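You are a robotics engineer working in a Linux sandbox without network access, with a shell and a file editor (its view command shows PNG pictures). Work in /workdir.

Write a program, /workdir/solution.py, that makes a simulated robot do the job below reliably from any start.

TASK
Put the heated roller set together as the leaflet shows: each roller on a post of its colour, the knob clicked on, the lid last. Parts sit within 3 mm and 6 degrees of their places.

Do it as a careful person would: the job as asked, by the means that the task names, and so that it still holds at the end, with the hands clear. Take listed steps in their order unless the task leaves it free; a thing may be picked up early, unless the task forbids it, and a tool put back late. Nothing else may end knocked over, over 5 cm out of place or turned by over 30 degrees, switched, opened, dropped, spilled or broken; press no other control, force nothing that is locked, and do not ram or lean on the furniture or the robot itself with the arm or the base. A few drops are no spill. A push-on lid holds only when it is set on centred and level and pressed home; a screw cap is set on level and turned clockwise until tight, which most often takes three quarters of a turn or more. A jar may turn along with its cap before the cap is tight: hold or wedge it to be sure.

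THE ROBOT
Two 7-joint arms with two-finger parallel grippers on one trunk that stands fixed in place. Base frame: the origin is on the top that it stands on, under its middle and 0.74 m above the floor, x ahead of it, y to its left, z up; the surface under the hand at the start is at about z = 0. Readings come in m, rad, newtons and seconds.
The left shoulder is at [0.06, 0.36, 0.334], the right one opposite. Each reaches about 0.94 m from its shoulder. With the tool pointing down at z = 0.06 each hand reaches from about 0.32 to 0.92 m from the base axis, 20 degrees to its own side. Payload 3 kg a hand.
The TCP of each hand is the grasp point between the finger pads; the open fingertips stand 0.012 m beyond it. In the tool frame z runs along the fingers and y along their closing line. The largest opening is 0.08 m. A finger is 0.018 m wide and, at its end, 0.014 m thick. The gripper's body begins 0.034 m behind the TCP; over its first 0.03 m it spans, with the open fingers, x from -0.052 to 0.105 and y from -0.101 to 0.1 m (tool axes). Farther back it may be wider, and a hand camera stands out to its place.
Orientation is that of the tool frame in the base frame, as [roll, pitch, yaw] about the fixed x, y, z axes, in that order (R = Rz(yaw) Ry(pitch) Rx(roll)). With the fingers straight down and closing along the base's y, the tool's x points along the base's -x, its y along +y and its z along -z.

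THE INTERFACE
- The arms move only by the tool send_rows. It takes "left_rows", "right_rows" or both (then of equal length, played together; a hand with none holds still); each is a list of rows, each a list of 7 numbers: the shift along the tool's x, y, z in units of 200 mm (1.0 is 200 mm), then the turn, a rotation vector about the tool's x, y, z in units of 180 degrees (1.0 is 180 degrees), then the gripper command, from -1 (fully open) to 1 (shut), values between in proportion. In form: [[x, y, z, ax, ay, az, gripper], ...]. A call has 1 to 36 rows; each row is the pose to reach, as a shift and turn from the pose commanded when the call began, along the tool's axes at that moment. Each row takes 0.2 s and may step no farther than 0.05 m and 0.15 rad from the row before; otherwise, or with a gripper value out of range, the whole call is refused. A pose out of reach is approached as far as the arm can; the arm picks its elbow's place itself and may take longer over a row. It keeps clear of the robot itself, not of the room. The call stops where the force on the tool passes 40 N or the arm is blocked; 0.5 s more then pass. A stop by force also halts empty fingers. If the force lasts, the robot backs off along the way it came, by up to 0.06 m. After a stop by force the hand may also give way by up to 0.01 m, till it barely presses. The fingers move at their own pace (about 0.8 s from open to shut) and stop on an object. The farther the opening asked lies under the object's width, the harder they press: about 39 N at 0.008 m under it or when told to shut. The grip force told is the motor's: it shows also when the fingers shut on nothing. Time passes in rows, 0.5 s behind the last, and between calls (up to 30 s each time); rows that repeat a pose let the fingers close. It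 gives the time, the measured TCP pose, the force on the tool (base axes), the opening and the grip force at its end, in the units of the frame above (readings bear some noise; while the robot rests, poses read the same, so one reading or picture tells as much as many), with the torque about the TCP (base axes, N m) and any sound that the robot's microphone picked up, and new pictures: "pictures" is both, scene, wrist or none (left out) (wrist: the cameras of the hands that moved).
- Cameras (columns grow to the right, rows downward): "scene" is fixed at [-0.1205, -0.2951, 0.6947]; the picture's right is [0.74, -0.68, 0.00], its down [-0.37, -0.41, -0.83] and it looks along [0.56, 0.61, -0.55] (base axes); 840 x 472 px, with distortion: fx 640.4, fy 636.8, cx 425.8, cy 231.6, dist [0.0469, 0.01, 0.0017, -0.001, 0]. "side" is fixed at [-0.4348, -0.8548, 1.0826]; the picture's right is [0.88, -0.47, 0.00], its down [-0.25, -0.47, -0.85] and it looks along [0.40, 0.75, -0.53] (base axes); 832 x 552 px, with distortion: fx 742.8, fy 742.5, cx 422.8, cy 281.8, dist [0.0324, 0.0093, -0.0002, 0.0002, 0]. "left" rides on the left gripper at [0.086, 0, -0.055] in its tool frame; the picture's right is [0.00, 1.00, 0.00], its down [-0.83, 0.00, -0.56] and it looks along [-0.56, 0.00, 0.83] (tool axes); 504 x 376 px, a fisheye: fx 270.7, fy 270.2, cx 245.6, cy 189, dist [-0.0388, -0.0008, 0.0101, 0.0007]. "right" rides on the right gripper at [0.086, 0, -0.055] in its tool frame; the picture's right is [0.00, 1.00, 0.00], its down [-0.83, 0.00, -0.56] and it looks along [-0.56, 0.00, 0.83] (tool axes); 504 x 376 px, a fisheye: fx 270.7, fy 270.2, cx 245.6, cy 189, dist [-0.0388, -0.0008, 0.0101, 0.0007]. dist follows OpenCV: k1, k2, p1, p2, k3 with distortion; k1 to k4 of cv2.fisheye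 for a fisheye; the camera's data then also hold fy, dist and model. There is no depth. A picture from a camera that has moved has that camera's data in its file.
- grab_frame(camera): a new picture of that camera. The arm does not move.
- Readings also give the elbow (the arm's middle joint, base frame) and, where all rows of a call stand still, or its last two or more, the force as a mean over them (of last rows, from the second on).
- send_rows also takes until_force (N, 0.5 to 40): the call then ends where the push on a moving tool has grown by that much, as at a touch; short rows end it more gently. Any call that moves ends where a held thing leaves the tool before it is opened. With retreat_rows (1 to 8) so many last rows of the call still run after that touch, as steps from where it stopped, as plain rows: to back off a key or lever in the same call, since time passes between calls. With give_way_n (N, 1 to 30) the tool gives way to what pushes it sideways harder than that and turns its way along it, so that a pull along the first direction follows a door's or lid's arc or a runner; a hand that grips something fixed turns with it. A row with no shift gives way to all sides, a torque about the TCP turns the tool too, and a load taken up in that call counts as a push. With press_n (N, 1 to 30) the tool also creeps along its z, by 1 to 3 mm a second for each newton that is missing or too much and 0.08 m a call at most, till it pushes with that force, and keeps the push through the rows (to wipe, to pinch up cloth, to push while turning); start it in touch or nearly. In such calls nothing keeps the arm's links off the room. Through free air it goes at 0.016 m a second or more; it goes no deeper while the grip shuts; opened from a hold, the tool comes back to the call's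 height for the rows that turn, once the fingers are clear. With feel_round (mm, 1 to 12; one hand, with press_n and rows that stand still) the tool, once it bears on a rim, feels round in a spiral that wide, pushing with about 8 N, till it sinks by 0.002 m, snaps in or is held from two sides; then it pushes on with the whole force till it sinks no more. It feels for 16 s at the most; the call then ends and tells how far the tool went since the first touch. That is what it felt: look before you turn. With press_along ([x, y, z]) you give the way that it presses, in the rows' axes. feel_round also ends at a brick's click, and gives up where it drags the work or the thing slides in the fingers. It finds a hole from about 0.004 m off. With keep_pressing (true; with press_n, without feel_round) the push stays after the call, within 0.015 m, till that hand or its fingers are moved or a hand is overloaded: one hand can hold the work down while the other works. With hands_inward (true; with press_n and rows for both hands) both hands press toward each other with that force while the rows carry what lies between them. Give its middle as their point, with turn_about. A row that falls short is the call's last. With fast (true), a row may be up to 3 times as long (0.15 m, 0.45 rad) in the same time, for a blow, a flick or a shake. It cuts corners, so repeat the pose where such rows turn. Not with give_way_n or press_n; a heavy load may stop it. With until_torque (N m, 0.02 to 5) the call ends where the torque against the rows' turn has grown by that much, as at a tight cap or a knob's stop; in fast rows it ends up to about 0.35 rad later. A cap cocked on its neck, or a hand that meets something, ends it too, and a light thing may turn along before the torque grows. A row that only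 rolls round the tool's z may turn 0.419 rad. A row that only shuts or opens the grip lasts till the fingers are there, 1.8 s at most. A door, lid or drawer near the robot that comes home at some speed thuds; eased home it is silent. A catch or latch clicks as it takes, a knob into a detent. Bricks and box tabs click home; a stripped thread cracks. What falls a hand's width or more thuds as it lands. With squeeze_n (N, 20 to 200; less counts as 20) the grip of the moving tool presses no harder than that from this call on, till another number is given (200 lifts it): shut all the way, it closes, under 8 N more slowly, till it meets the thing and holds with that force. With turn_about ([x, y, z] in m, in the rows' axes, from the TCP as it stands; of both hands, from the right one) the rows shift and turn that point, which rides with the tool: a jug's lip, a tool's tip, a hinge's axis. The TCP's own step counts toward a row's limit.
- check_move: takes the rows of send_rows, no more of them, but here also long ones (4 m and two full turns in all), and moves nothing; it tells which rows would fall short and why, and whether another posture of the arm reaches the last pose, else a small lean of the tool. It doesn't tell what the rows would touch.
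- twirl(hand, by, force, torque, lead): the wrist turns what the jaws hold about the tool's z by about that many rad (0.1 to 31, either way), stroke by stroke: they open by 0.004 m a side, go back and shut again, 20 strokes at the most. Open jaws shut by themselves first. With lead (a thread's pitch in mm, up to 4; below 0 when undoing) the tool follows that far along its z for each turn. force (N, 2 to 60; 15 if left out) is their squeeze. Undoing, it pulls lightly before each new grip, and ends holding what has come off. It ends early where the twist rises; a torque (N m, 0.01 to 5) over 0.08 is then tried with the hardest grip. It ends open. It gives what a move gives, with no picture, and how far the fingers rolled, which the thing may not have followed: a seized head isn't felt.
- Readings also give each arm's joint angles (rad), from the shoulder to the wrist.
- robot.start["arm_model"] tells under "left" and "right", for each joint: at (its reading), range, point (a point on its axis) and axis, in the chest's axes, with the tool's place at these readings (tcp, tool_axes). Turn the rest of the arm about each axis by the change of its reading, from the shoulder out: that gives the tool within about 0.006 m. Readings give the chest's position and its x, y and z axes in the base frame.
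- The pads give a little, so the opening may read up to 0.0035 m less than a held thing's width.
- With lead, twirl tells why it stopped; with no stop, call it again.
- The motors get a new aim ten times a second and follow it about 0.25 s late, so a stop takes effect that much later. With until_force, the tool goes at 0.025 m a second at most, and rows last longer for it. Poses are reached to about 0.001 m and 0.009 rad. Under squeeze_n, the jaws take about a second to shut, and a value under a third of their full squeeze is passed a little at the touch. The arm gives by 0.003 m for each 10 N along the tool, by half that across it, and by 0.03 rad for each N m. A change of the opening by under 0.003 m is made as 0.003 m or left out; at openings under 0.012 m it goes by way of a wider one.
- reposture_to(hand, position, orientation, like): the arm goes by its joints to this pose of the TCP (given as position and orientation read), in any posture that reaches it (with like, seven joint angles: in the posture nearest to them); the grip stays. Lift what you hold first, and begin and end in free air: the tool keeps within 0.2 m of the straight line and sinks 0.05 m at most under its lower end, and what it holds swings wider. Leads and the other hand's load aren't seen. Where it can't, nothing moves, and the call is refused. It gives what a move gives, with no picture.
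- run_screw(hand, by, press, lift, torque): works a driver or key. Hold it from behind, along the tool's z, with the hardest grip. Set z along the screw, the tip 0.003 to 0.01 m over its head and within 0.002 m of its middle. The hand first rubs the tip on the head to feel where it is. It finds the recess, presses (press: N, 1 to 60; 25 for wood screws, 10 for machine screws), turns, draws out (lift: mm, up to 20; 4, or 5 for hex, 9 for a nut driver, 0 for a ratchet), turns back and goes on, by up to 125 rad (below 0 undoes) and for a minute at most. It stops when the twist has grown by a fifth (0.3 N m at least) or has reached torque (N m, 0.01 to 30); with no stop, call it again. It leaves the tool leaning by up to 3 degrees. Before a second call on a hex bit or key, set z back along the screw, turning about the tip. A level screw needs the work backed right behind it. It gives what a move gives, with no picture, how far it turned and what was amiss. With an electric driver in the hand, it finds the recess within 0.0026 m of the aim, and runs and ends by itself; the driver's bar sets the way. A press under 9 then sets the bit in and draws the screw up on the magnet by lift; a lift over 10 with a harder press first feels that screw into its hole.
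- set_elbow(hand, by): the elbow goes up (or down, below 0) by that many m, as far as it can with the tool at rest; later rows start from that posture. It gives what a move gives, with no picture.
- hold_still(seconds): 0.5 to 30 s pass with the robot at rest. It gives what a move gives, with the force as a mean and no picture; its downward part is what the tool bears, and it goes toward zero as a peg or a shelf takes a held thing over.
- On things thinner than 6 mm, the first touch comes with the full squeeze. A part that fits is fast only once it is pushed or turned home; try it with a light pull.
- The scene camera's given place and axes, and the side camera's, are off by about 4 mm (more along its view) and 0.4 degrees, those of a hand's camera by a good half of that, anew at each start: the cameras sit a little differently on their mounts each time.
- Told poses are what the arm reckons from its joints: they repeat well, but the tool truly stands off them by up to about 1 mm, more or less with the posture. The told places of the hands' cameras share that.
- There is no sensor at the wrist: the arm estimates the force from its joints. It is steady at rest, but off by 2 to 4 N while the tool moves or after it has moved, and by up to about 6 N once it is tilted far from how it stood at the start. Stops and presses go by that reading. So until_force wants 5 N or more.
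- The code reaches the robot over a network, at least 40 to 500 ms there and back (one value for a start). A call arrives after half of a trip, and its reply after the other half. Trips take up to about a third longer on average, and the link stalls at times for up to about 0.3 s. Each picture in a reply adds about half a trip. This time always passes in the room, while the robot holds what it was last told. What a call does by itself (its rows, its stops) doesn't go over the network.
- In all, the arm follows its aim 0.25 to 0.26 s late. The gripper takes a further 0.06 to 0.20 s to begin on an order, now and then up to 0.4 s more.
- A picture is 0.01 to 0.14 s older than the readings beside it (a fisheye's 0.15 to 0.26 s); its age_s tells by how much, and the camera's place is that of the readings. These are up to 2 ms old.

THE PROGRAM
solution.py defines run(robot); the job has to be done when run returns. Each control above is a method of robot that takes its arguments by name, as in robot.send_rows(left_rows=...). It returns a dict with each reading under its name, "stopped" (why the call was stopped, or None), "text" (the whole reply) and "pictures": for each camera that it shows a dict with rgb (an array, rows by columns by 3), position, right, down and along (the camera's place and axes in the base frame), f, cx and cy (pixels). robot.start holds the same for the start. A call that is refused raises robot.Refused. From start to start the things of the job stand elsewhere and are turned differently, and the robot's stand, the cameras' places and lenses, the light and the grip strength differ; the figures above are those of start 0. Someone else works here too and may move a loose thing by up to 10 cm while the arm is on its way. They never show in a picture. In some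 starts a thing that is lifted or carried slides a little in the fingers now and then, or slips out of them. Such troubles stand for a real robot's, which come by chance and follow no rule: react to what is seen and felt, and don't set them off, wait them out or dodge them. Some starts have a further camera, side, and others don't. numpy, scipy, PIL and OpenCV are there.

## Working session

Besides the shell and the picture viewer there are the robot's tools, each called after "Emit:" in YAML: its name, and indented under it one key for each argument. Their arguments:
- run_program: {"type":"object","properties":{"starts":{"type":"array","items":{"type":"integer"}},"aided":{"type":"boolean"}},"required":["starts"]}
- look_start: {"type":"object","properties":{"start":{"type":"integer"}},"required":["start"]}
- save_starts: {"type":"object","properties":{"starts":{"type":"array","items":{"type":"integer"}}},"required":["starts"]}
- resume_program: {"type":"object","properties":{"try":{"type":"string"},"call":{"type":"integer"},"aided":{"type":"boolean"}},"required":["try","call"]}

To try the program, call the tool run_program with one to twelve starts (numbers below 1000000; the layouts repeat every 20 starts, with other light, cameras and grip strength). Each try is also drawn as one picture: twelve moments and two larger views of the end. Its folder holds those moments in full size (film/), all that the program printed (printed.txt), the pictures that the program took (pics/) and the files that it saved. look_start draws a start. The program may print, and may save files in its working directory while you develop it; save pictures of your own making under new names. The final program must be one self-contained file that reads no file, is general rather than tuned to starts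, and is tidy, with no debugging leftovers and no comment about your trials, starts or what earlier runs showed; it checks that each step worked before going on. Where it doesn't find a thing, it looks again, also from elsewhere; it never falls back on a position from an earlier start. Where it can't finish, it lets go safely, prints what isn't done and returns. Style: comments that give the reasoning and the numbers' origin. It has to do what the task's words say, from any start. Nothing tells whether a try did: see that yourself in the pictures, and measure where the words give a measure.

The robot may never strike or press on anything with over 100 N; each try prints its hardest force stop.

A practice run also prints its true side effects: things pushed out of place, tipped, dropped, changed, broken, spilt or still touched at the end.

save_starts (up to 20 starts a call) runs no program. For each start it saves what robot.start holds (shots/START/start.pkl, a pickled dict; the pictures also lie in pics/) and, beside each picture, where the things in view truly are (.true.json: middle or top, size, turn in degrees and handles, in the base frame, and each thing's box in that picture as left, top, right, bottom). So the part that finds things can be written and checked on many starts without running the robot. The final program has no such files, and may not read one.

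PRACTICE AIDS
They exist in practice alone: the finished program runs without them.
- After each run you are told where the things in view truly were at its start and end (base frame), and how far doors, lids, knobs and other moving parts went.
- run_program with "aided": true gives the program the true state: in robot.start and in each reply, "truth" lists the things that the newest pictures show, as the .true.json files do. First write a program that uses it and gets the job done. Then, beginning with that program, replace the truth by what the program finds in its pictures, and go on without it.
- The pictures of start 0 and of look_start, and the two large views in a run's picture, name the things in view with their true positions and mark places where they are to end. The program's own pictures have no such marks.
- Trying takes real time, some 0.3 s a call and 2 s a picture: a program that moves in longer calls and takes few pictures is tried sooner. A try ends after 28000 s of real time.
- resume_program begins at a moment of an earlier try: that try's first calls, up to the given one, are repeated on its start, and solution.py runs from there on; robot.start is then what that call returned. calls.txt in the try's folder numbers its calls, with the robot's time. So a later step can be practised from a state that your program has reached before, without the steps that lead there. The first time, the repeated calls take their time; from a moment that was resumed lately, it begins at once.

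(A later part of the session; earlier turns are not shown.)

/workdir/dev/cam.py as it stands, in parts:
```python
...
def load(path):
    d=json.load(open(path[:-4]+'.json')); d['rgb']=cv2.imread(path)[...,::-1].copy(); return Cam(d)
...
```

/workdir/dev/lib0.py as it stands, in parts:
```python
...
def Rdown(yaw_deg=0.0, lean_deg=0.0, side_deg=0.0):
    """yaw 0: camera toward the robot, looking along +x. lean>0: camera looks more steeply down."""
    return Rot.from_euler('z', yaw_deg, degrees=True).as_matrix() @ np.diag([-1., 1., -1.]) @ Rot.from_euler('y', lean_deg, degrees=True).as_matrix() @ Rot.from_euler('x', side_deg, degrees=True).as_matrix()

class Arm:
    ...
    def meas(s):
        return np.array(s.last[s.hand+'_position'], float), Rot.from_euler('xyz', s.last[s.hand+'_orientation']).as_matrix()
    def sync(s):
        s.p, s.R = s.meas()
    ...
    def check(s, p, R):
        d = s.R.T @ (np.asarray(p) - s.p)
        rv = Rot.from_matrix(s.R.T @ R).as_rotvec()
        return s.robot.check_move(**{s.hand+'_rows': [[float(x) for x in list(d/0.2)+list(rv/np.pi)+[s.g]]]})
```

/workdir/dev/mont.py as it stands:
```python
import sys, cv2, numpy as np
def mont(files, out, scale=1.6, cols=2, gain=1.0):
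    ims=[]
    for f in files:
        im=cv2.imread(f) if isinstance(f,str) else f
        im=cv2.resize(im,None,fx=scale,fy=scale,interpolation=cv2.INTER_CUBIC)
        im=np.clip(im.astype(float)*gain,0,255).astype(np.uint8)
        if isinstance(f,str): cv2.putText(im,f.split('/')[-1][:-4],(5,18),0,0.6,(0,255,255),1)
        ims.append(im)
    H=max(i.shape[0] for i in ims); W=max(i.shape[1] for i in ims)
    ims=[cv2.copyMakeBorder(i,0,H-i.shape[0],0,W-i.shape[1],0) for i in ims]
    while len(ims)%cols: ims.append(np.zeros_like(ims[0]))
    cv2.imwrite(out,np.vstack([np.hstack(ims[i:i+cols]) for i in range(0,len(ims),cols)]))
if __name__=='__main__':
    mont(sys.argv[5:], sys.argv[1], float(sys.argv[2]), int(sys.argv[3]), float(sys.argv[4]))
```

View /workdir/tmp/a.png

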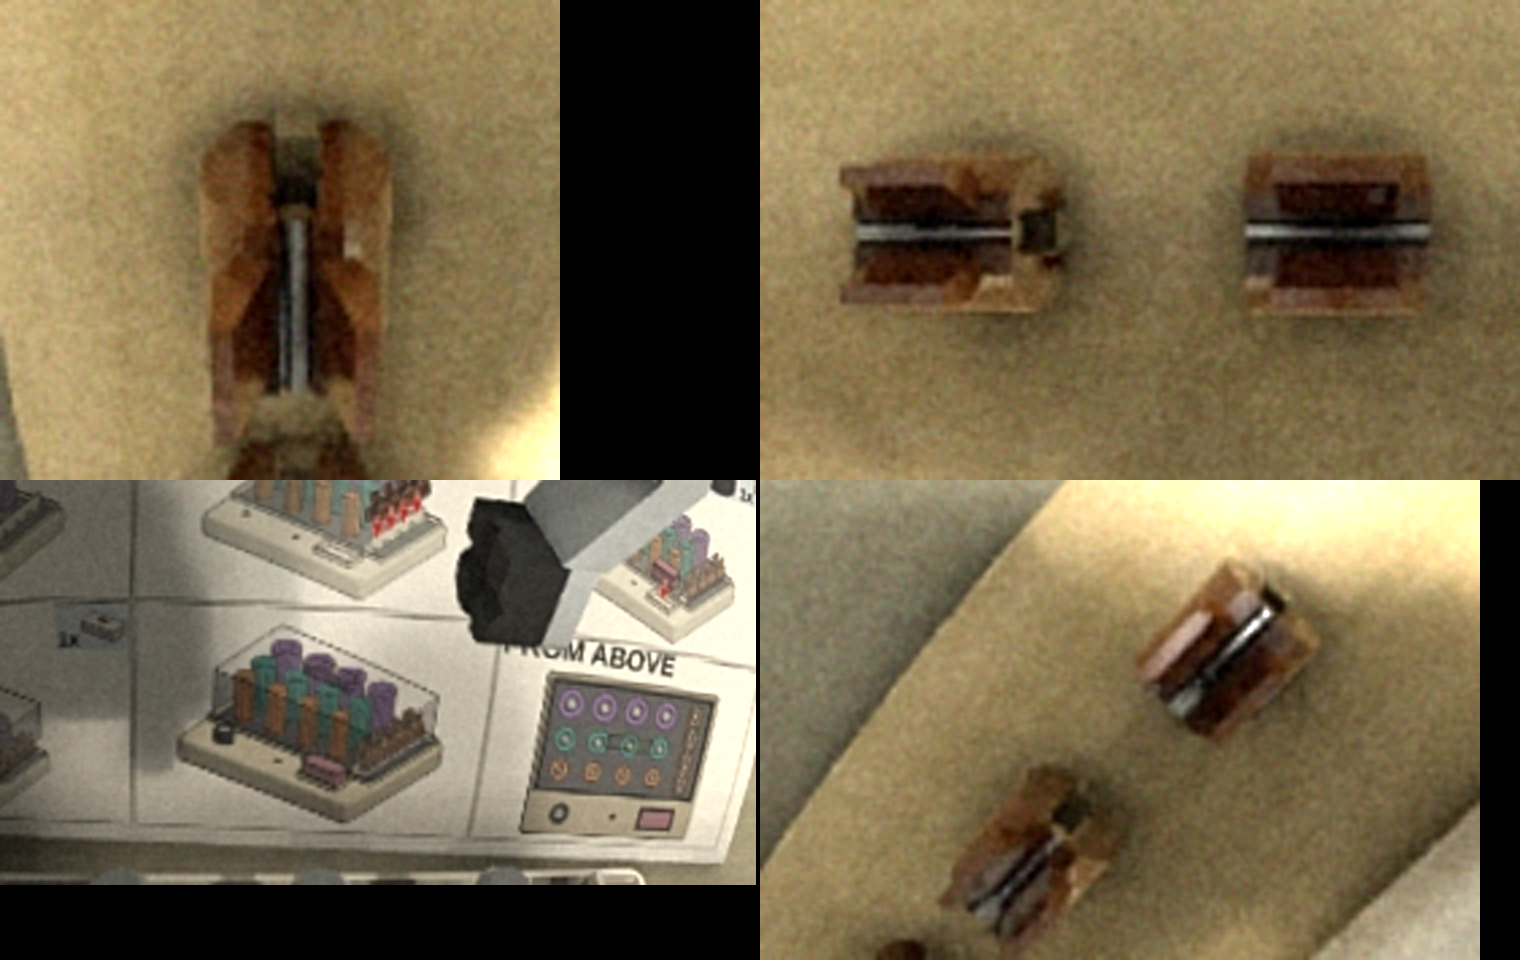

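```bash
cd /workdir; cat dev/lib0.py - > solution.py <<'E'

def G(w): return float(np.clip(1-2*w/0.08,-1,1))
def reach(p,R):
    z=R[:,2]; v=np.array([.06,.36,.334])-(p-0.207*z); ax=v@z
    return np.hypot(ax,np.linalg.norm(v-ax*z)-0.088)
def run(robot):
    a = Arm(robot); a.g=G(.03)
    def go(*x,**k):
        r=a.go(*x,**k)
        if np.linalg.norm(a.meas()[0]-a.p)>0.003:
            print('SHORT', r['text'].split('chest axes')[1]); a.sync()
        if 'heard' in r['text']: print('HEARD',r['text'].split('heard')[1])
        return r
    def clips(r):
        for t in r.get('truth',[]):
            if t['name'].startswith('claw'): print('   T',t)
    go([0.36,0.50,0.20],Rdown(0))
    for y in (.41,.47,.53,.59):
        for yaw in (0,20,90):
            for lean in range(0,50,5):
                R=Rdown(yaw,lean); p=np.array([.24,y,.055])
                if min(reach(p+[0,0,h],R) for h in (0,.04,.08,.12))>0.222: break
            t=a.check(p,R)['text']; print('CHK',y,yaw,lean,t[:260].replace('\n',' | '))
    for y,lean,bx in ((.59,15,.469),(.53,25,.439)):
        R=Rdown(90,lean); p=np.array([.24,y,.058])
        go([.24,y,.17],R,G(.032)); r=go([.24,y,.09],pictures='wrist'); 
        go(p,step=0.01); go(p,g=1.0)
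        r=go([.24,y,.17],step=.02,pictures='wrist'); clips(r)
        go([bx,.3995,.17],Rdown(0,lean),step=.03)
        r=go([bx,.3995,.128],step=.01,hold=1,pictures='both'); clips(r)
        go([bx,.3995,.094],step=.002,until_force=6); a.sync()
        r=go(a.p,pictures='both'); clips(r)
        r=go(a.p,g=G(r['left_width']+.005))
        r=go(a.p+[0,0,.05],step=.01,pictures='both'); clips(r)
        go([bx,.3995,.17])
    print('\n'*40)
E
```

```text
(no output)
```

Emit:
resume_program:
  try: "007_start6"
  call: 121
  aided: true

```text
start 6: the program ran to its end; ended at 260 s after 37 calls; force stops 0; side effects: none; picture: runs/008_start6/film.png
truly, at the start (base frame, m): large heated roller middle [0.225, 0.182, 0.043], turned -90.0 degrees; large heated roller middle [0.297, 0.251, 0.043], turned -90.0 degrees; large heated roller middle [0.441, 0.32, 0.043], turned -90.0 degrees; large heated roller middle [0.441, 0.182, 0.043], turned -90.0 degrees; medium heated roller middle [0.225, 0.32, 0.043], turned -90.0 degrees; medium heated roller middle [0.297, 0.182, 0.043], turned -90.0 degrees; medium heated roller middle [0.369, 0.251, 0.043], turned -90.0 degrees; medium heated roller middle [0.441, 0.251, 0.043], turned -90.0 degrees; small heated roller middle [0.225, 0.251, 0.043], turned -90.0 degrees; small heated roller middle [0.297, 0.32, 0.043], turned -90.0 degrees; small heated roller middle [0.369, 0.32, 0.043], turned -90.0 degrees; small heated roller middle [0.369, 0.182, 0.043], turned -90.0 degrees; claw clip middle [0.24, 0.59, 0.035], turned -90.0 degrees; claw clip middle [0.24, 0.53, 0.035], turned -90.0 degrees; claw clip middle [0.24, 0.47, 0.035], turned -90.0 degrees; claw clip middle [0.24, 0.41, 0.035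], turned -90.0 degrees
truly, at the end (base frame, m): large heated roller middle [0.466, 0.448, 0.083], turned 2.0 degrees; large heated roller middle [0.465, 0.494, 0.083], turned -20.0 degrees; large heated roller middle [0.466, 0.588, 0.083], turned -38.0 degrees; large heated roller middle [0.465, 0.541, 0.083], turned -21.0 degrees; medium heated roller middle [0.225, 0.32, 0.043], turned -90.0 degrees; medium heated roller middle [0.422, 0.495, 0.083], turned -15.0 degrees; medium heated roller middle [0.422, 0.589, 0.083], turned -33.0 degrees; medium heated roller middle [0.422, 0.541, 0.083], turned -34.0 degrees; small heated roller middle [0.225, 0.251, 0.043], turned -90.0 degrees; small heated roller middle [0.384, 0.494, 0.083], turned -80.0 degrees; small heated roller middle [0.384, 0.588, 0.083], turned -82.0 degrees; small heated roller middle [0.385, 0.541, 0.083], turned -60.0 degrees; claw clip middle [0.469, 0.4, 0.075], turned -180.0 degrees; claw clip middle [0.44, 0.4, 0.075], turned 180.0 degrees; claw clip middle [0.24, 0.47, 0.035], turned -90.0 degrees; claw clip middle [0.24, 0.41, 0.035], turned -90.0 degrees
899, -0.04]
left_elbow: [0.2001, 0.373, 0.6288]
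right_position: [0.4497, -0.2491, 0.2997]
right_orientation: [-3.141, 0.0, 3.14]
right_contact_force: [-0.4, 0.3, 0.1]
right_ft_torque: [0.15, -0.38, -0.04]
right_width: 0.08
right_grasp_force: 0.0
right_joint angles: [0.349, -0.396, -0.07, 2.571, -0.031, 0.965, 0.304]
right_elbow: [0.019, -0.3811, 0.6571]
left joints allow a turn about the tool's z of: [3.665, -2.094]
chest position: [-0.0001, -0.0002, 0.3338]
chest axes: [[1.0, 0.0, 0.0], [0.0, 1.0, 0.0], [0.0, 0.0, 1.0]]
stopped in row 17 (left hand): the force on the tool changed by as much as was asked; the commanded pose now lies on the row's line, as far along as the tool got
go [0.4382 0.3999 0.0984] err [0.  0.  0.1] [-0.05 -0.    0.02] F [0.2, -0.3, 1.0] w 0.0184 q [-0.101, 0.188, 0.012, 2.485, -0.058, 0.899, -0.04] None
   T {'name': 'claw clip', 'centre': [0.469, 0.4, 0.075], 'size': [0.026, 0.025, 0.046], 'yaw': -180.0, 'tilt': 0, 'foot_top_z': [0.052, 0.098]}
   T {'name': 'claw clip', 'centre': [0.439, 0.4, 0.076], 'size': [0.026, 0.025, 0.046], 'yaw': -180.0, 'tilt': 1, 'foot_top_z': [0.053, 0.099]}
   T {'name': 'claw clip', 'centre': [0.24, 0.47, 0.035], 'size': [0.026, 0.025, 0.046], 'yaw': -90.0, 'tilt': 0, 'foot_top_z': [0.012, 0.058]}
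   T {'name': 'claw clip', 'centre': [0.24, 0.41, 0.035], 'size': [0.026, 0.025, 0.046], 'yaw': -90.0, 'tilt': 0, 'foot_top_z': [0.012, 0.058]}
go [0.4382 0.3999 0.0984] err [ 0.  -1.2  0.5] [-0.21  0.17  0.1 ] F [-2.8, -2.1, 3.7] w 0.023 q [-0.101, 0.188, 0.012, 2.484, -0.054, 0.904, -0.04] None
go [0.4382 0.3999 0.1484] err [-0.5 -0.2 -0.9] [-0.48  0.28  0.11] F [-1.1, -1.3, 1.5] w 0.0232 q [-0.103, 0.068, 0.012, 2.478, -0.044, 1.033, -0.056] None
   T {'name': 'claw clip', 'centre': [0.469, 0.4, 0.075], 'size': [0.026, 0.025, 0.046], 'yaw': -180.0, 'tilt': 0, 'foot_top_z': [0.052, 0.098]}
   T {'name': 'claw clip', 'centre': [0.44, 0.4, 0.075], 'size': [0.026, 0.025, 0.046], 'yaw': 180.0, 'tilt': 0, 'foot_top_z': [0.052, 0.098]}
   T {'name': 'claw clip', 'centre': [0.24, 0.47, 0.035], 'size': [0.026, 0.025, 0.046], 'yaw': -90.0, 'tilt': 0, 'foot_top_z': [0.012, 0.058]}
   T {'name': 'claw clip', 'centre': [0.24, 0.41, 0.035], 'size': [0.026, 0.025, 0.046], 'yaw': -90.0, 'tilt': 0, 'foot_top_z': [0.012, 0.058]}
go [0.439  0.3995 0.17  ] err [-0.3  0.2  0. ] [-0.43  0.11  0.08] F [-1.9, 0.2, 0.8] w 0.0232 q [-0.101, 0.017, 0.014, 2.468, -0.042, 1.089, -0.059] None
```

```bash
cd /workdir; grep -E '^(CHK|go|SHORT|HEARD)' runs/008_start6/printed.txt | cut -c1-300 | sed 's/q \[[^]]*\]//'; ls runs/008_start6/pics
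```

```text
go [0.36 0.5  0.2 ] err [ 0.3 -0.2 -0.5] [0.09 0.11 0.02] F [-0.2, 0.1, 0.0] w 0.0308  None
CHK 0.41 0 35 every row is in reach
CHK 0.41 20 35 every row is in reach
CHK 0.41 90 45 every row is in reach
CHK 0.47 0 30 every row is in reach
CHK 0.47 20 30 every row is in reach
CHK 0.47 90 40 every row is in reach
CHK 0.53 0 25 every row is in reach
CHK 0.53 20 20 every row is in reach
CHK 0.53 90 25 every row is in reach
CHK 0.59 0 10 every row is in reach
CHK 0.59 20 10 every row is in reach
CHK 0.59 90 10 every row is in reach
go [0.24 0.59 0.17] err [ 0.3  0.1 -0.5] [0.1  0.2  0.05] F [0.2, -1.3, 0.4] w 0.0308  None
go [0.24 0.59 0.09] err [-0.2  0.1 -0.3] [ 0.1   0.31 -0.21] F [-1.1, -0.5, 0.2] w 0.0308  None
go [0.24  0.59  0.058] err [-0.2  0.6  0.1] [ 0.22  0.2  -0.24] F [-0.6, -1.9, 3.3] w 0.0308  None
go [0.24  0.59  0.058] err [-0.3  0.6  0.2] [ 0.22  0.31 -0.27] F [-0.7, -1.9, 3.5] w 0.0184  None
go [0.24 0.59 0.17] err [-0.4  0.2  0.1] [ 0.22  0.2  -0.24] F [-0.8, -0.4, 1.4] w 0.0184  None
go [0.469  0.3995 0.17  ] err [ 0.2 -0.5 -1.3] [ 0.03  0.3  -0.21] F [-2.3, -0.2, 1.6] w 0.0184  None
go [0.469  0.3995 0.128 ] err [ 0.   0.  -1.4] [-0.02  0.3  -0.03] F [-1.4, -1.0, 0.8] w 0.0184  None
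go [0.469  0.3995 0.094 ] err [0.5 0.3 4.1] [ 0.09  0.3  -0.06] F [-0.8, -0.7, 2.8] w 0.0184  stopped in row 17 (left hand): the force on the tool changed by as much as was asked; the commanded pose now lies on the row's line, as far along as the
go [0.4695 0.3998 0.0981] err [0. 0. 0.] [0. 0. 0.] F [-0.8, -0.8, 2.4] w 0.0184  None
go [0.4695 0.3998 0.0981] err [-0.1 -0.9  0.5] [ 0.17 -0.   -0.22] F [1.2, -3.7, 4.3] w 0.0228  None
go [0.4695 0.3998 0.1481] err [-0.3 -0.5  0.1] [-0.12  0.    0.04] F [0.1, -1.3, 1.1] w 0.0232  None
go [0.469  0.3995 0.17  ] err [-0.6 -0.2 -0.2] [-0.12  0.   -0.02] F [-0.6, -0.9, 2.0] w 0.0232  None
go [0.24 0.53 0.17] err [-1.3 -0.1 -0.8] [-0.1  -0.34  0.26] F [-1.4, -0.4, 0.4] w 0.0322  None
go [0.24 0.53 0.09] err [-0.8 -0.2  0.1] [-0.1  -0.29  0.01] F [-0.3, -0.6, 2.3] w 0.0322  None
go [0.24  0.53  0.058] err [-0.8 -0.3 -0.2] [ 0.02 -0.29  0.01] F [-0.4, -0.7, 1.4] w 0.0322  None
go [0.24  0.53  0.058] err [-0.9 -0.3 -0.2] [ 0.08 -0.29  0.01] F [-0.6, -0.9, 1.6] w 0.0184  None
go [0.24 0.53 0.17] err [-1.3 -0.2  0.2] [ 0.02 -0.29  0.01] F [-1.3, -1.0, 1.2] w 0.0184  None
go [0.439  0.3995 0.17  ] err [-0.7 -0.8 -0.3] [-0.19 -0.19  0.05] F [-1.8, 0.6, 1.4] w 0.0184  None
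go [0.439  0.3995 0.128 ] err [-1.2  0.3  0. ] [-0.19 -0.19  0.29] F [-1.5, -0.6, 1.7] w 0.0184  None
go [0.439  0.3995 0.094 ] err [-0.8  0.4  4.4] [ 0.45 -0.19  0.11] F [0.1, 0.2, 1.4] w 0.0184  stopped in row 17 (left hand): the force on the tool changed by as much as was asked; the commanded pose now lies on the row's line, as far along as the 
go [0.4382 0.3999 0.0984] err [0.  0.  0.1] [-0.05 -0.    0.02] F [0.2, -0.3, 1.0] w 0.0184  None
go [0.4382 0.3999 0.0984] err [ 0.  -1.2  0.5] [-0.21  0.17  0.1 ] F [-2.8, -2.1, 3.7] w 0.023  None
go [0.4382 0.3999 0.1484] err [-0.5 -0.2 -0.9] [-0.48  0.28  0.11] F [-1.1, -1.3, 1.5] w 0.0232  None
go [0.439  0.3995 0.17  ] err [-0.3  0.2  0. ] [-0.43  0.11  0.08] F [-1.9, 0.2, 0.8] w 0.0232  None
150_left.json
150_left.png
165_left.json
165_left.png
169_left.json
169_left.png
171_left.json
171_left.png
171_scene.json
171_scene.png
173_left.json
173_left.png
173_scene.json
173_scene.png
175_left.json
175_left.png
175_scene.json
175_scene.png
178_left.json
178_left.png
181_left.json
181_left.png
184_left.json
184_left.png
184_scene.json
184_scene.png
186_left.json
186_left.png
186_scene.json
186_scene.png
188_left.json
188_left.png
188_scene.json
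188_scene.png
```

```bash
cd /workdir; python3 dev/mont.py tmp/a.png 1.0 3 1.5 $(for n in 165 169 171 184 186 188; do echo runs/008_start6/pics/${n}_left.png; done)
```

```text
(no output)
```

View /workdir/tmp/a.png

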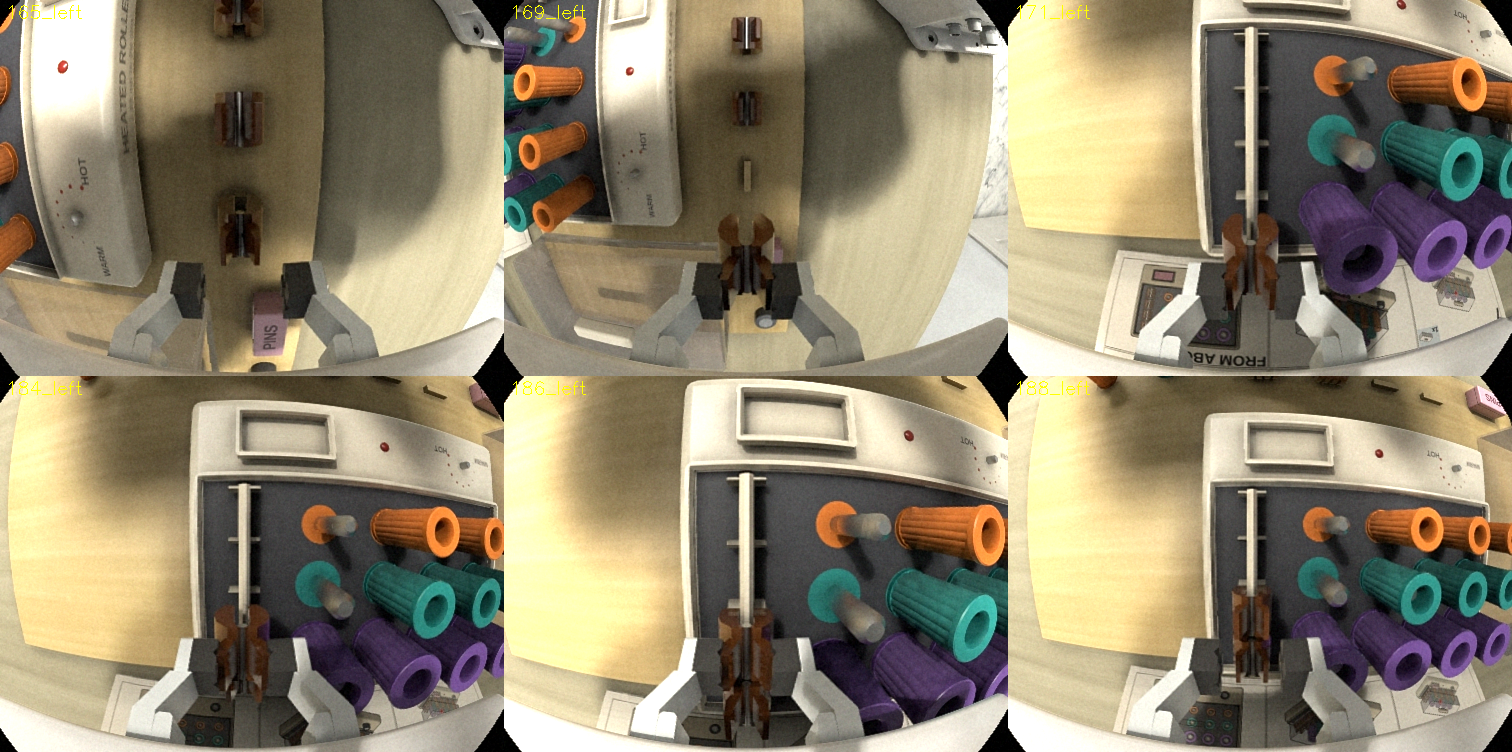

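```bash
cd /workdir; cat dev/lib0.py - > solution.py <<'E'

import builtins
LOG=open('log.txt','w')
def print(*a): builtins.print(*a,file=LOG,flush=True)
def G(w): return float(np.clip(1-2*w/0.08,-1,1))
def reach(p,R):
    z=R[:,2]; v=np.array([.06,.36,.334])-(p-0.207*z); ax=v@z
    return np.hypot(ax,np.linalg.norm(v-ax*z)-0.088)
class Lost(Exception): pass
def run(robot):
    a = Arm(robot); b = Arm(robot, 'right')
    b.go([0.45,-0.25,0.30], Rdown())
    def go(*x,**k):
        r=a.go(*x,**k)
        if np.linalg.norm(a.meas()[0]-a.p)>0.004 and not k.get('press_n'):
            print('SHORT', r['text'].split('chest axes')[1]); a.sync()
        if 'heard' in r['text']: print('HEARD',r['text'].split('heard')[1])
        if r['stopped'] and 'left the tool' in r['stopped']: raise Lost
        return r
    def near(r,name,p):
        T=[t for t in r.get('truth',[]) if t['name'].startswith(name)]
        if not T: return None
        return min(T,key=lambda t:np.linalg.norm(np.array(t['centre'])-p))
    def minlean(p,yaw):
        for lean in range(0,50,5):
            if min(reach(p+[0,0,h],Rdown(yaw,lean)) for h in (0,.04,.08,.12))>0.222: break
        return lean
    n=[0]
    def move(name,p,dz,w,yaw,lean,q,yaw2,zc=0.19,hover=.058,press=None):
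        """p: TCP at pick, dz: TCP above the part's middle"""
        p=np.array(p,float); q=np.array(q,float); n[0]+=1
        print('=====',n[0],name,p,q)
        for it in range(3):
            y=np.degrees(np.arctan2(p[1]-.36,p[0]-.06)) if yaw is None else yaw
            l=minlean(p,y) if lean is None else lean
            R=Rdown(y,l)
            if it==0: go([a.p[0],a.p[1],zc]); go([p[0],p[1],zc],R,G(w+0.012))
            r=go(p+[0,0,.04],R,hold=1,pictures='wrist')
            t=near(r,name,p-[0,0,dz])
            if t is None: break
            d=np.array(t['centre'])-p; p[:2]=t['centre'][:2]
            if np.linalg.norm(d[:2])<0.0025: break
            print('EVENT moved',n[0],name,np.round(d[:2]*1000),t['centre'],t['tilt'],t['yaw'])
        go(p,step=0.015); r=go(p,g=1.0)
        print('grip',n[0],name,'lean',l,'width',r['left_width'],r['left_grasp_force'])
        def held(r,tag):
            t=near(r,name,a.meas()[0]-[0,0,dz])
            if t is None: return
            d=(np.array(t['centre'])-a.meas()[0]+[0,0,dz])*1000
            print('EVENT slide' if np.abs(d).max()>2.2 or t['tilt']>2 else 'held',tag,n[0],name,np.round(d,1),t['tilt'],r['left_width'])
        try:
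            tag='lift'; held(go([p[0],p[1],zc],step=0.02,pictures='wrist'),'lift')
            tag='carry'; go([q[0],q[1],zc],Rdown(y if yaw2 is None else yaw2,l),step=0.03)
            tag='down'; held(go(q+[0,0,hover],step=0.02,hold=1,pictures='wrist'),'hover')
            if hover>.03: go(q+[0,0,.012],step=0.005,until_force=8)
            if not a.last['stopped']: go(q-[0,0,.004],step=0.002,until_force=6)
            print('stop',n[0],name,np.round((a.meas()[0]-q)*1000,1)); a.sync()
            if press:
                go(a.p,hold=10,press_n=press,press_along=list(a.R.T@[0,0,-1])); print('pressed',np.round((a.meas()[0]-q)*1000,1)); a.sync()
        except Lost:
            r=go(a.p,g=-1,pictures='both'); t=near(r,name,a.p-[0,0,.12])
            print('EVENT slip',tag,n[0],name,'from',p,'hand',a.p,t and (t['centre'],t['tilt'],t['yaw']))
            print('ALL',[(t['name'][:5],t['centre'],t['tilt']) for t in r['truth'] if t['tilt']>3])
            return False
        go(a.p,g=G(a.last['left_width']+0.005))
        r=go(a.p+[0,0,0.05],step=0.02,pictures='wrist')
        t=near(r,name,q-[0,0,dz]); print('placed',n[0],name,t and (t['centre'],t['tilt'],t['yaw']))
        return True
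    if a.p[1]>0.7: go([0.36,0.62,0.30], Rdown())
    go([0.40,0.42,0.25], Rdown())
    jobs=[('large',.036,.465,45,[(.441,.32),(.441,.182),(.297,.251),(.225,.182)]),('medium',.030,.422,38,[(.369,.251),(.441,.251),(.297,.182),(.225,.32)]),('small',.024,.384,0,[(.369,.32),(.369,.182),(.297,.32),(.225,.251)])]
    for name,w,px,yaw2,L in jobs:
        for k,xy in enumerate(L):
            if xy in ((.225,.32),(.225,.251)):
                if not move(name,[*xy,.069],.026,w,-35,None,[.43,.25,.069],-20,hover=.02): continue
                xy=(.43,.25)
            move(name,[*xy,.069],.026,w,None,None,[px,.588-.047*k,.109],yaw2)
    for y,bx in ((.59,.469),(.53,.439),(.47,.409),(.41,.379)):
        if y<.5:
            if not move('claw',[.24,y,.058],.023,.02,90,None,[.40,.24,.058],0,zc=.17,hover=.02): continue
            move('claw',[.40,.24,.058],.023,.02,0,0,[bx,.3995,.098],0,zc=.17,hover=.03)
        else: move('claw',[.24,y,.058],.023,.02,90,None,[bx,.3995,.098],0,zc=.17,hover=.03)
    move('knob',[.22,.765,.024],0,.026,0,-15,[.328,.575,.064],0,hover=.02,press=30)
    if move('box',[.22,.68,.033],0,.052,0,-10,[.40,.24,.033],0,hover=.02):
        move('box',[.40,.24,.038],0,.052,0,10,[.328,.4247,.078],0,hover=.02)
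    move('lid',[.385,.727,.099],0,.02,0,0,[.424,.495,.139],-90,zc=.23,hover=.075)
    go([.40,.45,.26],Rdown(0,10),pictures='both')
E
```

```text
(no output)
```

Emit:
run_program:
  starts: [20,21]
  aided: true

```text
start 20: the program crashed; ended at 472 s after 244 calls; force stops 0; side effects: none; picture: runs/009_start20/film.png
truly, at the start (base frame, m): large heated roller middle [0.225, 0.182, 0.043], turned -90.0 degrees; large heated roller middle [0.297, 0.251, 0.043], turned -90.0 degrees; large heated roller middle [0.441, 0.32, 0.043], turned -90.0 degrees; large heated roller middle [0.441, 0.182, 0.043], turned -90.0 degrees; medium heated roller middle [0.225, 0.32, 0.043], turned -90.0 degrees; medium heated roller middle [0.297, 0.182, 0.043], turned -90.0 degrees; medium heated roller middle [0.369, 0.251, 0.043], turned -90.0 degrees; medium heated roller middle [0.441, 0.251, 0.043], turned -90.0 degrees; small heated roller middle [0.225, 0.251, 0.043], turned -90.0 degrees; small heated roller middle [0.297, 0.32, 0.043], turned -90.0 degrees; small heated roller middle [0.369, 0.32, 0.043], turned -90.0 degrees; small heated roller middle [0.369, 0.182, 0.043], turned -90.0 degrees; claw clip middle [0.24, 0.59, 0.035], turned -90.0 degrees; claw clip middle [0.24, 0.53, 0.035], turned -90.0 degrees; claw clip middle [0.24, 0.47, 0.035], turned -90.0 degrees; claw clip middle [0.24, 0.41, 0.035], turned -90.0 degrees
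truly, at the end (base frame, m): large heated roller middle [0.466, 0.447, 0.083], turned 2.0 degrees; large heated roller middle [0.465, 0.494, 0.083], turned -20.0 degrees; large heated roller middle [0.466, 0.588, 0.083], turned -39.0 degrees; large heated roller middle [0.465, 0.541, 0.083], turned -20.0 degrees; medium heated roller middle [0.422, 0.447, 0.083], turned -21.0 degrees; medium heated roller middle [0.422, 0.494, 0.083], turned -15.0 degrees; medium heated roller middle [0.423, 0.588, 0.083], turned -34.0 degrees; medium heated roller middle [0.423, 0.541, 0.083], turned -36.0 degrees; small heated roller middle [0.384, 0.447, 0.083], turned -59.0 degrees; small heated roller middle [0.384, 0.494, 0.083], turned -80.0 degrees; small heated roller middle [0.384, 0.588, 0.083], turned -82.0 degrees; small heated roller middle [0.384, 0.541, 0.083], turned -61.0 degrees; claw clip middle [0.469, 0.4, 0.075], turned 180.0 degrees; claw clip middle [0.439, 0.4, 0.075], turned -180.0 degrees; claw clip middle [0.41, 0.4, 0.075], turned -180.0 degrees; claw clip middle [0.38, 0.4, 0.075], turned -180.0 degrees
Traceback (most recent call last):
  File "solution.py", line 122, in run
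    move('knob',[.22,.765,.024],0,.026,0,-15,[.328,.575,.064],0,hover=.02,press=30)
    ~~~~^^^^^^^^^^^^^^^^^^^^^^^^^^^^^^^^^^^^^^^^^^^^^^^^^^^^^^^^^^^^^^^^^^^^^^^^^^^
  File "solution.py", line 95, in move
    if not a.last['stopped']: go(q-[0,0,.004],step=0.002,until_force=6)
                              ~~^^^^^^^^^^^^^^^^^^^^^^^^^^^^^^^^^^^^^^^
  File "solution.py", line 53, in go
    r=a.go(*x,**k)
  File "solution.py", line 29, in go
    s.last = s.robot.send_rows(**{s.hand+'_rows': [[float(x) for x in r] for r in rows]}, **kw)
             ~~~~~~~~~~~~~~~~~^^^^^^^^^^^^^^^^^^^^^^^^^^^^^^^^^^^^^^^^^^^^^^^^^^^^^^^^^^^^^^^^^
Refused: the rows must be a list of 1 to 36 entries

start 21: the program crashed; ended at 423 s after 245 calls; force stops 0; side effects: none; picture: runs/009_start21/film.png
truly, at the start (base frame, m): large heated roller middle [0.225, 0.182, 0.043], turned -90.0 degrees; large heated roller middle [0.297, 0.251, 0.043], turned -90.0 degrees; large heated roller middle [0.441, 0.32, 0.043], turned -90.0 degrees; large heated roller middle [0.441, 0.182, 0.043], turned -90.0 degrees; medium heated roller middle [0.225, 0.32, 0.043], turned -90.0 degrees; medium heated roller middle [0.297, 0.182, 0.043], turned -90.0 degrees; medium heated roller middle [0.369, 0.251, 0.043], turned -90.0 degrees; medium heated roller middle [0.441, 0.251, 0.043], turned -90.0 degrees; small heated roller middle [0.225, 0.251, 0.043], turned -90.0 degrees; small heated roller middle [0.297, 0.32, 0.043], turned -90.0 degrees; small heated roller middle [0.369, 0.32, 0.043], turned -90.0 degrees; small heated roller middle [0.369, 0.182, 0.043], turned -90.0 degrees; claw clip middle [0.24, 0.59, 0.035], turned -90.0 degrees; claw clip middle [0.24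, 0.53, 0.035], turned -90.0 degrees; claw clip middle [0.24, 0.47, 0.035], turned -90.0 degrees; claw clip middle [0.24, 0.41, 0.035], turned -90.0 degrees
truly, at the end (base frame, m): large heated roller middle [0.465, 0.447, 0.083], turned 6.0 degrees; large heated roller middle [0.465, 0.494, 0.083], turned -23.0 degrees; large heated roller middle [0.465, 0.587, 0.083], turned -39.0 degrees; medium heated roller middle [0.422, 0.448, 0.083], turned -21.0 degrees; medium heated roller middle [0.422, 0.493, 0.083], turned -15.0 degrees; medium heated roller middle [0.423, 0.588, 0.083], turned -34.0 degrees; medium heated roller middle [0.422, 0.541, 0.083], turned -36.0 degrees; small heated roller middle [0.384, 0.447, 0.083], turned -59.0 degrees; small heated roller middle [0.385, 0.493, 0.083], turned -80.0 degrees; small heated roller middle [0.384, 0.588, 0.083], turned -83.0 degrees; small heated roller middle [0.384, 0.542, 0.083], turned -61.0 degrees; claw clip middle [0.47, 0.4, 0.075], turned -180.0 degrees; claw clip middle [0.439, 0.4, 0.075], turned 179.0 degrees; claw clip middle [0.41, 0.4, 0.075], turned -180.0 degrees; claw clip middle [0.38, 0.4, 0.075], turned -180.0 degrees; pin tin middle [0.22, 0.68, 0.025], turned -90.0 degrees
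Traceback (most recent call last):
  File "solution.py", line 122, in run
    move('knob',[.22,.765,.024],0,.026,0,-15,[.328,.575,.064],0,hover=.02,press=30)
    ~~~~^^^^^^^^^^^^^^^^^^^^^^^^^^^^^^^^^^^^^^^^^^^^^^^^^^^^^^^^^^^^^^^^^^^^^^^^^^^
  File "solution.py", line 95, in move
    if not a.last['stopped']: go(q-[0,0,.004],step=0.002,until_force=6)
                              ~~^^^^^^^^^^^^^^^^^^^^^^^^^^^^^^^^^^^^^^^
  File "solution.py", line 53, in go
    r=a.go(*x,**k)
  File "solution.py", line 29, in go
    s.last = s.robot.send_rows(**{s.hand+'_rows': [[float(x) for x in r] for r in rows]}, **kw)
             ~~~~~~~~~~~~~~~~~^^^^^^^^^^^^^^^^^^^^^^^^^^^^^^^^^^^^^^^^^^^^^^^^^^^^^^^^^^^^^^^^^
Refused: the rows must be a list of 1 to 36 entries
```

```bash
cd /workdir; for s in 20 21; do echo == $s; grep -E '^(EVENT|ALL|SHORT|HEARD)' runs/009_start$s/log.txt | cut -c1-250; grep -E '^(stop|grip) ' runs/009_start$s/log.txt | tail -16 | tr '\n' ';'; echo; tail -12 runs/009_start$s/log.txt | cut -c1-230 | sed 's/q \[[^]]*\]//'; done; grep -h 'pin tin' -r runs/009_start21/pics/*.json | head -2 | cut -c1-300; ls runs/009_start21/pics | head -12
```

```text
== 20
EVENT slide lift 17 claw [0.4 2.5 0.4] 0 0.019
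EVENT slide hover 17 claw [ 2.6 -0.3  0.2] 1 0.019
EVENT moved 18 claw [ 2. -2.] [0.402, 0.238, 0.035] 0 180.0
SHORT : [[1.0, 0.0002, 0.0], [-0.0002, 1.0, 0.0], [0.0, 0.0, 1.0]]
SHORT : [[1.0, 0.0, 0.0], [0.0, 1.0, 0.0], [0.0, 0.0, 1.0]]
SHORT : [[1.0, 0.0, 0.0], [0.0, 1.0, 0.0], [0.0, 0.0, 1.0]]
SHORT : [[1.0, 0.0, 0.0], [0.0, 1.0, 0.0], [0.0, 0.0, 1.0]]
SHORT : [[1.0, 0.0, 0.0], [0.0, 1.0, 0.0], [0.0, 0.0, 1.0]]
SHORT : [[1.0, 0.0, 0.0], [0.0, 1.0, 0.0], [0.0, 0.0, 1.0]]
SHORT : [[1.0, 0.0, 0.0], [0.0, 1.0, 0.0], [0.0, 0.0, 1.0]]
stop 13 small [-0.8 -0.8 -0.6];grip 14 small lean 0 width 0.0239 45.2;stop 14 small [ 0.6  0.4 -1. ];grip 15 claw lean 10 width 0.0182 45.1;stop 15 claw [ 0.2  0.8 16.3];grip 16 claw lean 25 width 0.0182 45.5;stop 16 claw [-0.3  0.1  1.6];grip 17 claw lean 40 width 0.019 45.1;stop 17 claw [-0.2 -1.  -0.1];grip 18 claw lean 0 width 0.0182 44.9;stop 18 claw [ 0.6 -0.3 -0.4];grip 19 claw lean 45 width 0.019 44.9;stop 19 claw [-0.6 -0.2 -0.2];grip 20 claw lean 0 width 0.0182 44.5;stop 20 claw [1. 0. 0.];grip 21 knob lean -15 width 0.0 34.9;
SHORT : [[1.0, 0.0, 0.0], [0.0, 1.0, 0.0], [0.0, 0.0, 1.0]]
go [0.22  0.765 0.024] err [  99.6 -230.   165.5] [0. 0. 0.] F [0.3, -0.6, -0.2] w 0.038  None
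SHORT : [[1.0, 0.0, 0.0], [0.0, 1.0, 0.0], [0.0, 0.0, 1.0]]
go [0.22  0.765 0.024] err [  99.6 -230.   165.5] [-0.   -0.11  0.  ] F [0.3, -0.5, -0.1] w 0.0  None
SHORT : [[1.0, 0.0, 0.0], [0.0, 1.0, 0.0], [0.0, 0.0, 1.0]]
grip 21 knob lean -15 width 0.0 34.9
go [0.22  0.765 0.19 ] err [  96.6 -223.3   -0.7] [0. 0. 0.] F [0.9, -0.9, -0.1] w 0.0  None
SHORT : [[1.0, 0.0, 0.0], [0.0, 1.0, 0.0], [0.0, 0.0, 1.0]]
go [0.328 0.575 0.19 ] err [-11.4 -33.5  -0.8] [-0.02  9.61 -0.21] F [0.8, -0.9, -0.1] w 0.0  None
SHORT : [[1.0, 0.0, 0.0], [0.0, 1.0, 0.0], [0.0, 0.0, 1.0]]
go [0.328 0.575 0.084] err [-11.4 -33.5 105.2] [-0.   -0.11  0.  ] F [0.9, -0.8, -0.1] w 0.0  None
SHORT : [[1.0, 0.0, 0.0], [0.0, 1.0, 0.0], [0.0, 0.0, 1.0]]
== 21
EVENT moved 18 claw [ 2. -2.] [0.402, 0.238, 0.035] 0 -180.0
SHORT : [[1.0, 0.0002, 0.0], [-0.0002, 1.0, 0.0], [0.0, 0.0, 1.0]]
SHORT : [[1.0, 0.0, 0.0], [0.0, 1.0, 0.0], [0.0, 0.0, 1.0]]
SHORT : [[1.0, 0.0, 0.0], [0.0, 1.0, 0.0], [0.0, 0.0, 1.0]]
SHORT : [[1.0, 0.0, 0.0], [0.0, 1.0, 0.0], [0.0, 0.0, 1.0]]
SHORT : [[1.0, 0.0, 0.0], [0.0, 1.0, 0.0], [0.0, 0.0, 1.0]]
SHORT : [[1.0, 0.0, 0.0], [0.0, 1.0, 0.0], [0.0, 0.0, 1.0]]
SHORT : [[1.0, 0.0, 0.0], [0.0, 1.0, 0.0], [0.0, 0.0, 1.0]]
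stop 13 small [0.6 0.  0.6];grip 14 small lean 0 width 0.0234 34.3;stop 14 small [ 0.2 -0.2 -0.2];grip 15 claw lean 10 width 0.0182 34.2;stop 15 claw [0.3 1.  0.1];grip 16 claw lean 25 width 0.0182 34.0;stop 16 claw [-0.8  0.6 15.4];grip 17 claw lean 40 width 0.0191 33.9;stop 17 claw [-0.1 -1.1 -1.2];grip 18 claw lean 0 width 0.0182 34.0;stop 18 claw [ 0.3  0.3 -0.6];grip 19 claw lean 45 width 0.0191 33.6;stop 19 claw [ 0.7 -0.5 -1.1];grip 20 claw lean 0 width 0.0182 33.4;stop 20 claw [ 0.   0.1 -0.4];grip 21 knob lean -15 width 0.0 24.3;
SHORT : [[1.0, 0.0, 0.0], [0.0, 1.0, 0.0], [0.0, 0.0, 1.0]]
go [0.22  0.765 0.024] err [ 100.5 -231.5  166.4] [0. 0. 0.] F [0.0, 0.9, -0.1] w 0.0383  None
SHORT : [[1.0, 0.0, 0.0], [0.0, 1.0, 0.0], [0.0, 0.0, 1.0]]
go [0.22  0.765 0.024] err [ 100.4 -231.5  166.4] [-0.06 -0.   -0.01] F [0.0, 0.8, -0.2] w 0.0  None
SHORT : [[1.0, 0.0, 0.0], [0.0, 1.0, 0.0], [0.0, 0.0, 1.0]]
grip 21 knob lean -15 width 0.0 24.3
go [0.22  0.765 0.19 ] err [  96.  -221.8    0.4] [ 0.   -0.06 -0.  ] F [-0.4, -0.4, -0.2] w 0.0  None
SHORT : [[1.0, 0.0, 0.0], [0.0, 1.0, 0.0], [0.0, 0.0, 1.0]]
go [0.328 0.575 0.19 ] err [-12.  -32.    0.3] [0.08 9.73 0.11] F [-0.2, -0.5, -0.3] w 0.0  None
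SHORT : [[1.0, 0.0, 0.0], [0.0, 1.0, 0.0], [0.0, 0.0, 1.0]]
go [0.328 0.575 0.084] err [-12.  -32.  106.3] [0. 0. 0.] F [-0.3, -0.6, -0.4] w 0.0  None
SHORT : [[1.0, 0.0, 0.0], [0.0, 1.0, 0.0], [0.0, 0.0, 1.0]]
000_left.json
000_left.png
000_right.json
000_right.png
000_scene.json
000_scene.png
000_side.json
000_side.png
007_left.json
007_left.png
011_left.json
011_left.png
```

View /workdir/runs/009_start21/film.png

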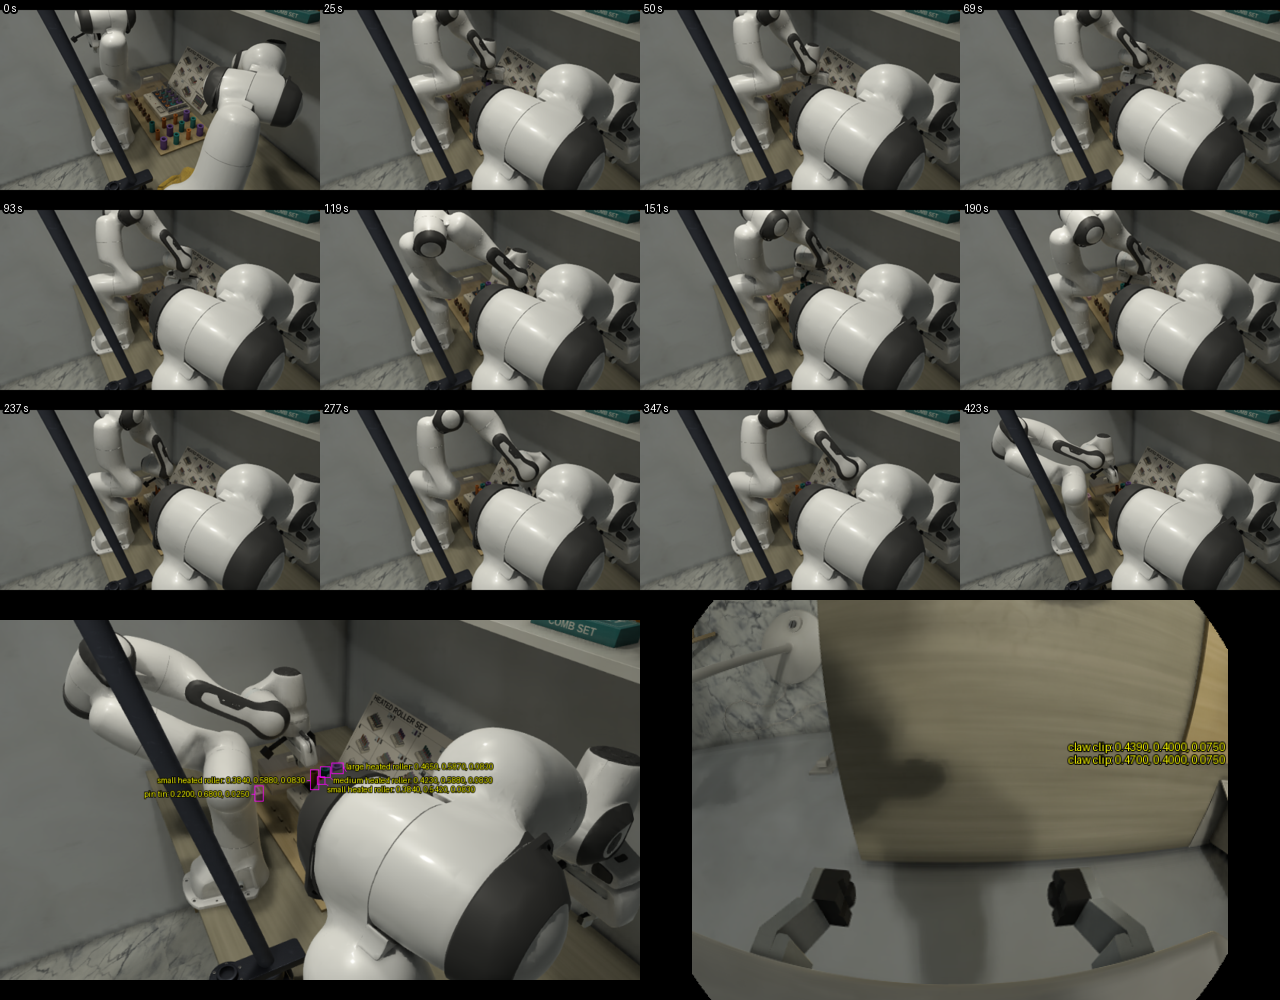

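```bash
cd /workdir; grep -A4 '===== 21' runs/009_start21/log.txt | cut -c1-260;  grep -B3 '===== 21' runs/009_start21/log.txt | cut -c1-260; grep '^go' runs/009_start21/log.txt | grep -o 'q \[[^]]*\]' | awk 'NR%12==0'; python3 - <<'E'
import pickle,numpy as np
s=pickle.load(open('shots/1/start.pkl','rb')); m=s['arm_model']['left']
for k in m: print(k,np.round(m[k],3).tolist())
print(s.keys())
for i in range(20):
    s=pickle.load(open(f'shots/{i}/start.pkl','rb')); print(i,s['left_position'],s['left_joint angles'],s['right_position'],list(s['pictures']))
E
```

```text
===== 21 knob [0.22  0.765 0.024] [0.328 0.575 0.064]
go [0.379  0.3996 0.19  ] err [-0.1 -0.3  0.1] [ 0.   -0.06  0.07] F [-1.3, 0.0, 0.9] w 0.0234 q [-2.396, 0.733, 2.115, 2.89, -0.833, 0.883, 0.466] None
go [0.22  0.765 0.19 ] err [ 100.3 -231.4    0.5] [-0.11  9.61  0.19] F [0.1, 1.0, -0.1] w 0.0383 q [-2.836, 0.951, 1.99, 2.939, -1.045, 0.951, 0.099] None
SHORT : [[1.0, 0.0002, 0.0], [-0.0002, 1.0, 0.0], [0.0, 0.0, 1.0]]
go [0.22  0.765 0.064] err [ 100.4 -231.5  126.5] [0.08 9.67 0.11] F [0.0, 1.0, -0.1] w 0.0383 q [-2.836, 0.951, 1.99, 2.939, -1.047, 0.953, 0.099] None
go [0.379  0.3996 0.0976] err [-0.2 -0.8 -0.2] [0. 0. 0.] F [1.3, 0.7, 1.8] w 0.0234 q [-2.021, 0.307, 1.662, 2.906, -0.876, 0.401, 0.48] None
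go [0.379  0.3996 0.1476] err [-0.4 -0.5  0.5] [0.   0.   0.07] F [-1.2, 1.2, 0.9] w 0.0234 q [-2.309, 0.578, 1.967, 2.906, -0.897, 0.698, 0.492] None
placed 20 claw ([0.38, 0.4, 0.075], 0, -180.0)
===== 21 knob [0.22  0.765 0.024] [0.328 0.575 0.064]
q [-1.452, 0.253, 0.887, 2.506, -0.408, 0.508, 0.565]
q [-1.464, 0.213, 0.984, 2.574, -0.389, 0.485, 0.646]
q [-1.342, 0.26, 0.958, 2.473, -0.147, 0.768, 0.529]
q [-1.293, 0.281, 0.998, 2.468, -0.091, 0.836, 0.578]
q [-1.557, 0.133, 0.951, 2.632, -0.262, 0.445, 0.284]
q [-1.443, 0.042, 0.962, 2.709, -0.079, 0.41, 0.258]
q [-1.445, -0.005, 1.091, 2.721, 0.063, 0.504, 0.253]
q [-0.602, 0.661, 0.887, 2.229, -0.508, 1.288, 0.363]
q [-1.389, -0.023, 1.169, 2.813, 0.072, 0.337, 0.372]
q [-0.948, 0.044, 0.325, 2.74, -0.047, 0.358, -0.576]
q [-0.983, -0.016, 0.478, 2.817, 0.028, 0.342, -0.532]
q [-0.995, 0.059, 0.634, 2.658, -0.225, 0.777, -0.168]
q [-0.553, 0.478, 0.812, 2.37, -0.433, 1.028, 0.284]
q [-0.958, -0.127, 0.773, 2.922, 0.283, 0.325, -0.463]
q [-1.094, 0.017, 0.997, 2.574, -0.038, 0.73, -0.063]
q [-1.103, 0.03, 1.011, 2.47, -0.063, 1.089, -0.047]
q [-0.639, -0.473, 1.107, 2.8, 0.691, 0.693, -0.152]
q [-1.337, -0.579, 0.649, 3.03, 0.806, 1.431, 0.209]
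q [-1.487, -0.014, 1.84, 2.85, 0.065, 0.286, 0.293]
q [-2.836, 0.951, 1.99, 2.939, -1.047, 0.951, 0.099]
at [-1.555, -0.316, 0.005, 2.56, 0.002, 0.897, -1.551]
range [[-2.862, 2.862], [-1.728, 1.728], [-2.862, 2.862], [0.105, 3.037], [-2.862, 2.862], [-0.576, 3.124], [-3.648, 2.077]]
point [[0.06, 0.36, 0.0], [0.06, 0.36, 0.0], [0.058, 0.262, 0.3], [0.06, 0.34, 0.326], [0.067, 0.692, 0.151], [0.067, 0.692, 0.151], [0.069, 0.78, 0.044]]
axis [[0.0, 0.0, -1.0], [-1.0, 0.016, 0.0], [0.005, 0.31, -0.951], [-1.0, 0.02, 0.002], [-0.015, -0.782, 0.624], [-1.0, 0.019, 0.0], [0.0, -0.0, 1.0]]Traceback (most recent call last):
  File "<stdin>", line 3, in <module>
    return _wrapfunc(a, 'round', decimals=decimals, out=out)
    return _wrapit(obj, method, *args, **kwds)
    result = getattr(arr, method)(*args, **kwds)
numpy._core._exceptions._UFuncOutputCastingError: Cannot cast ufunc 'multiply' output from dtype('float64') to dtype('bool') with casting rule 'same_kind'
```

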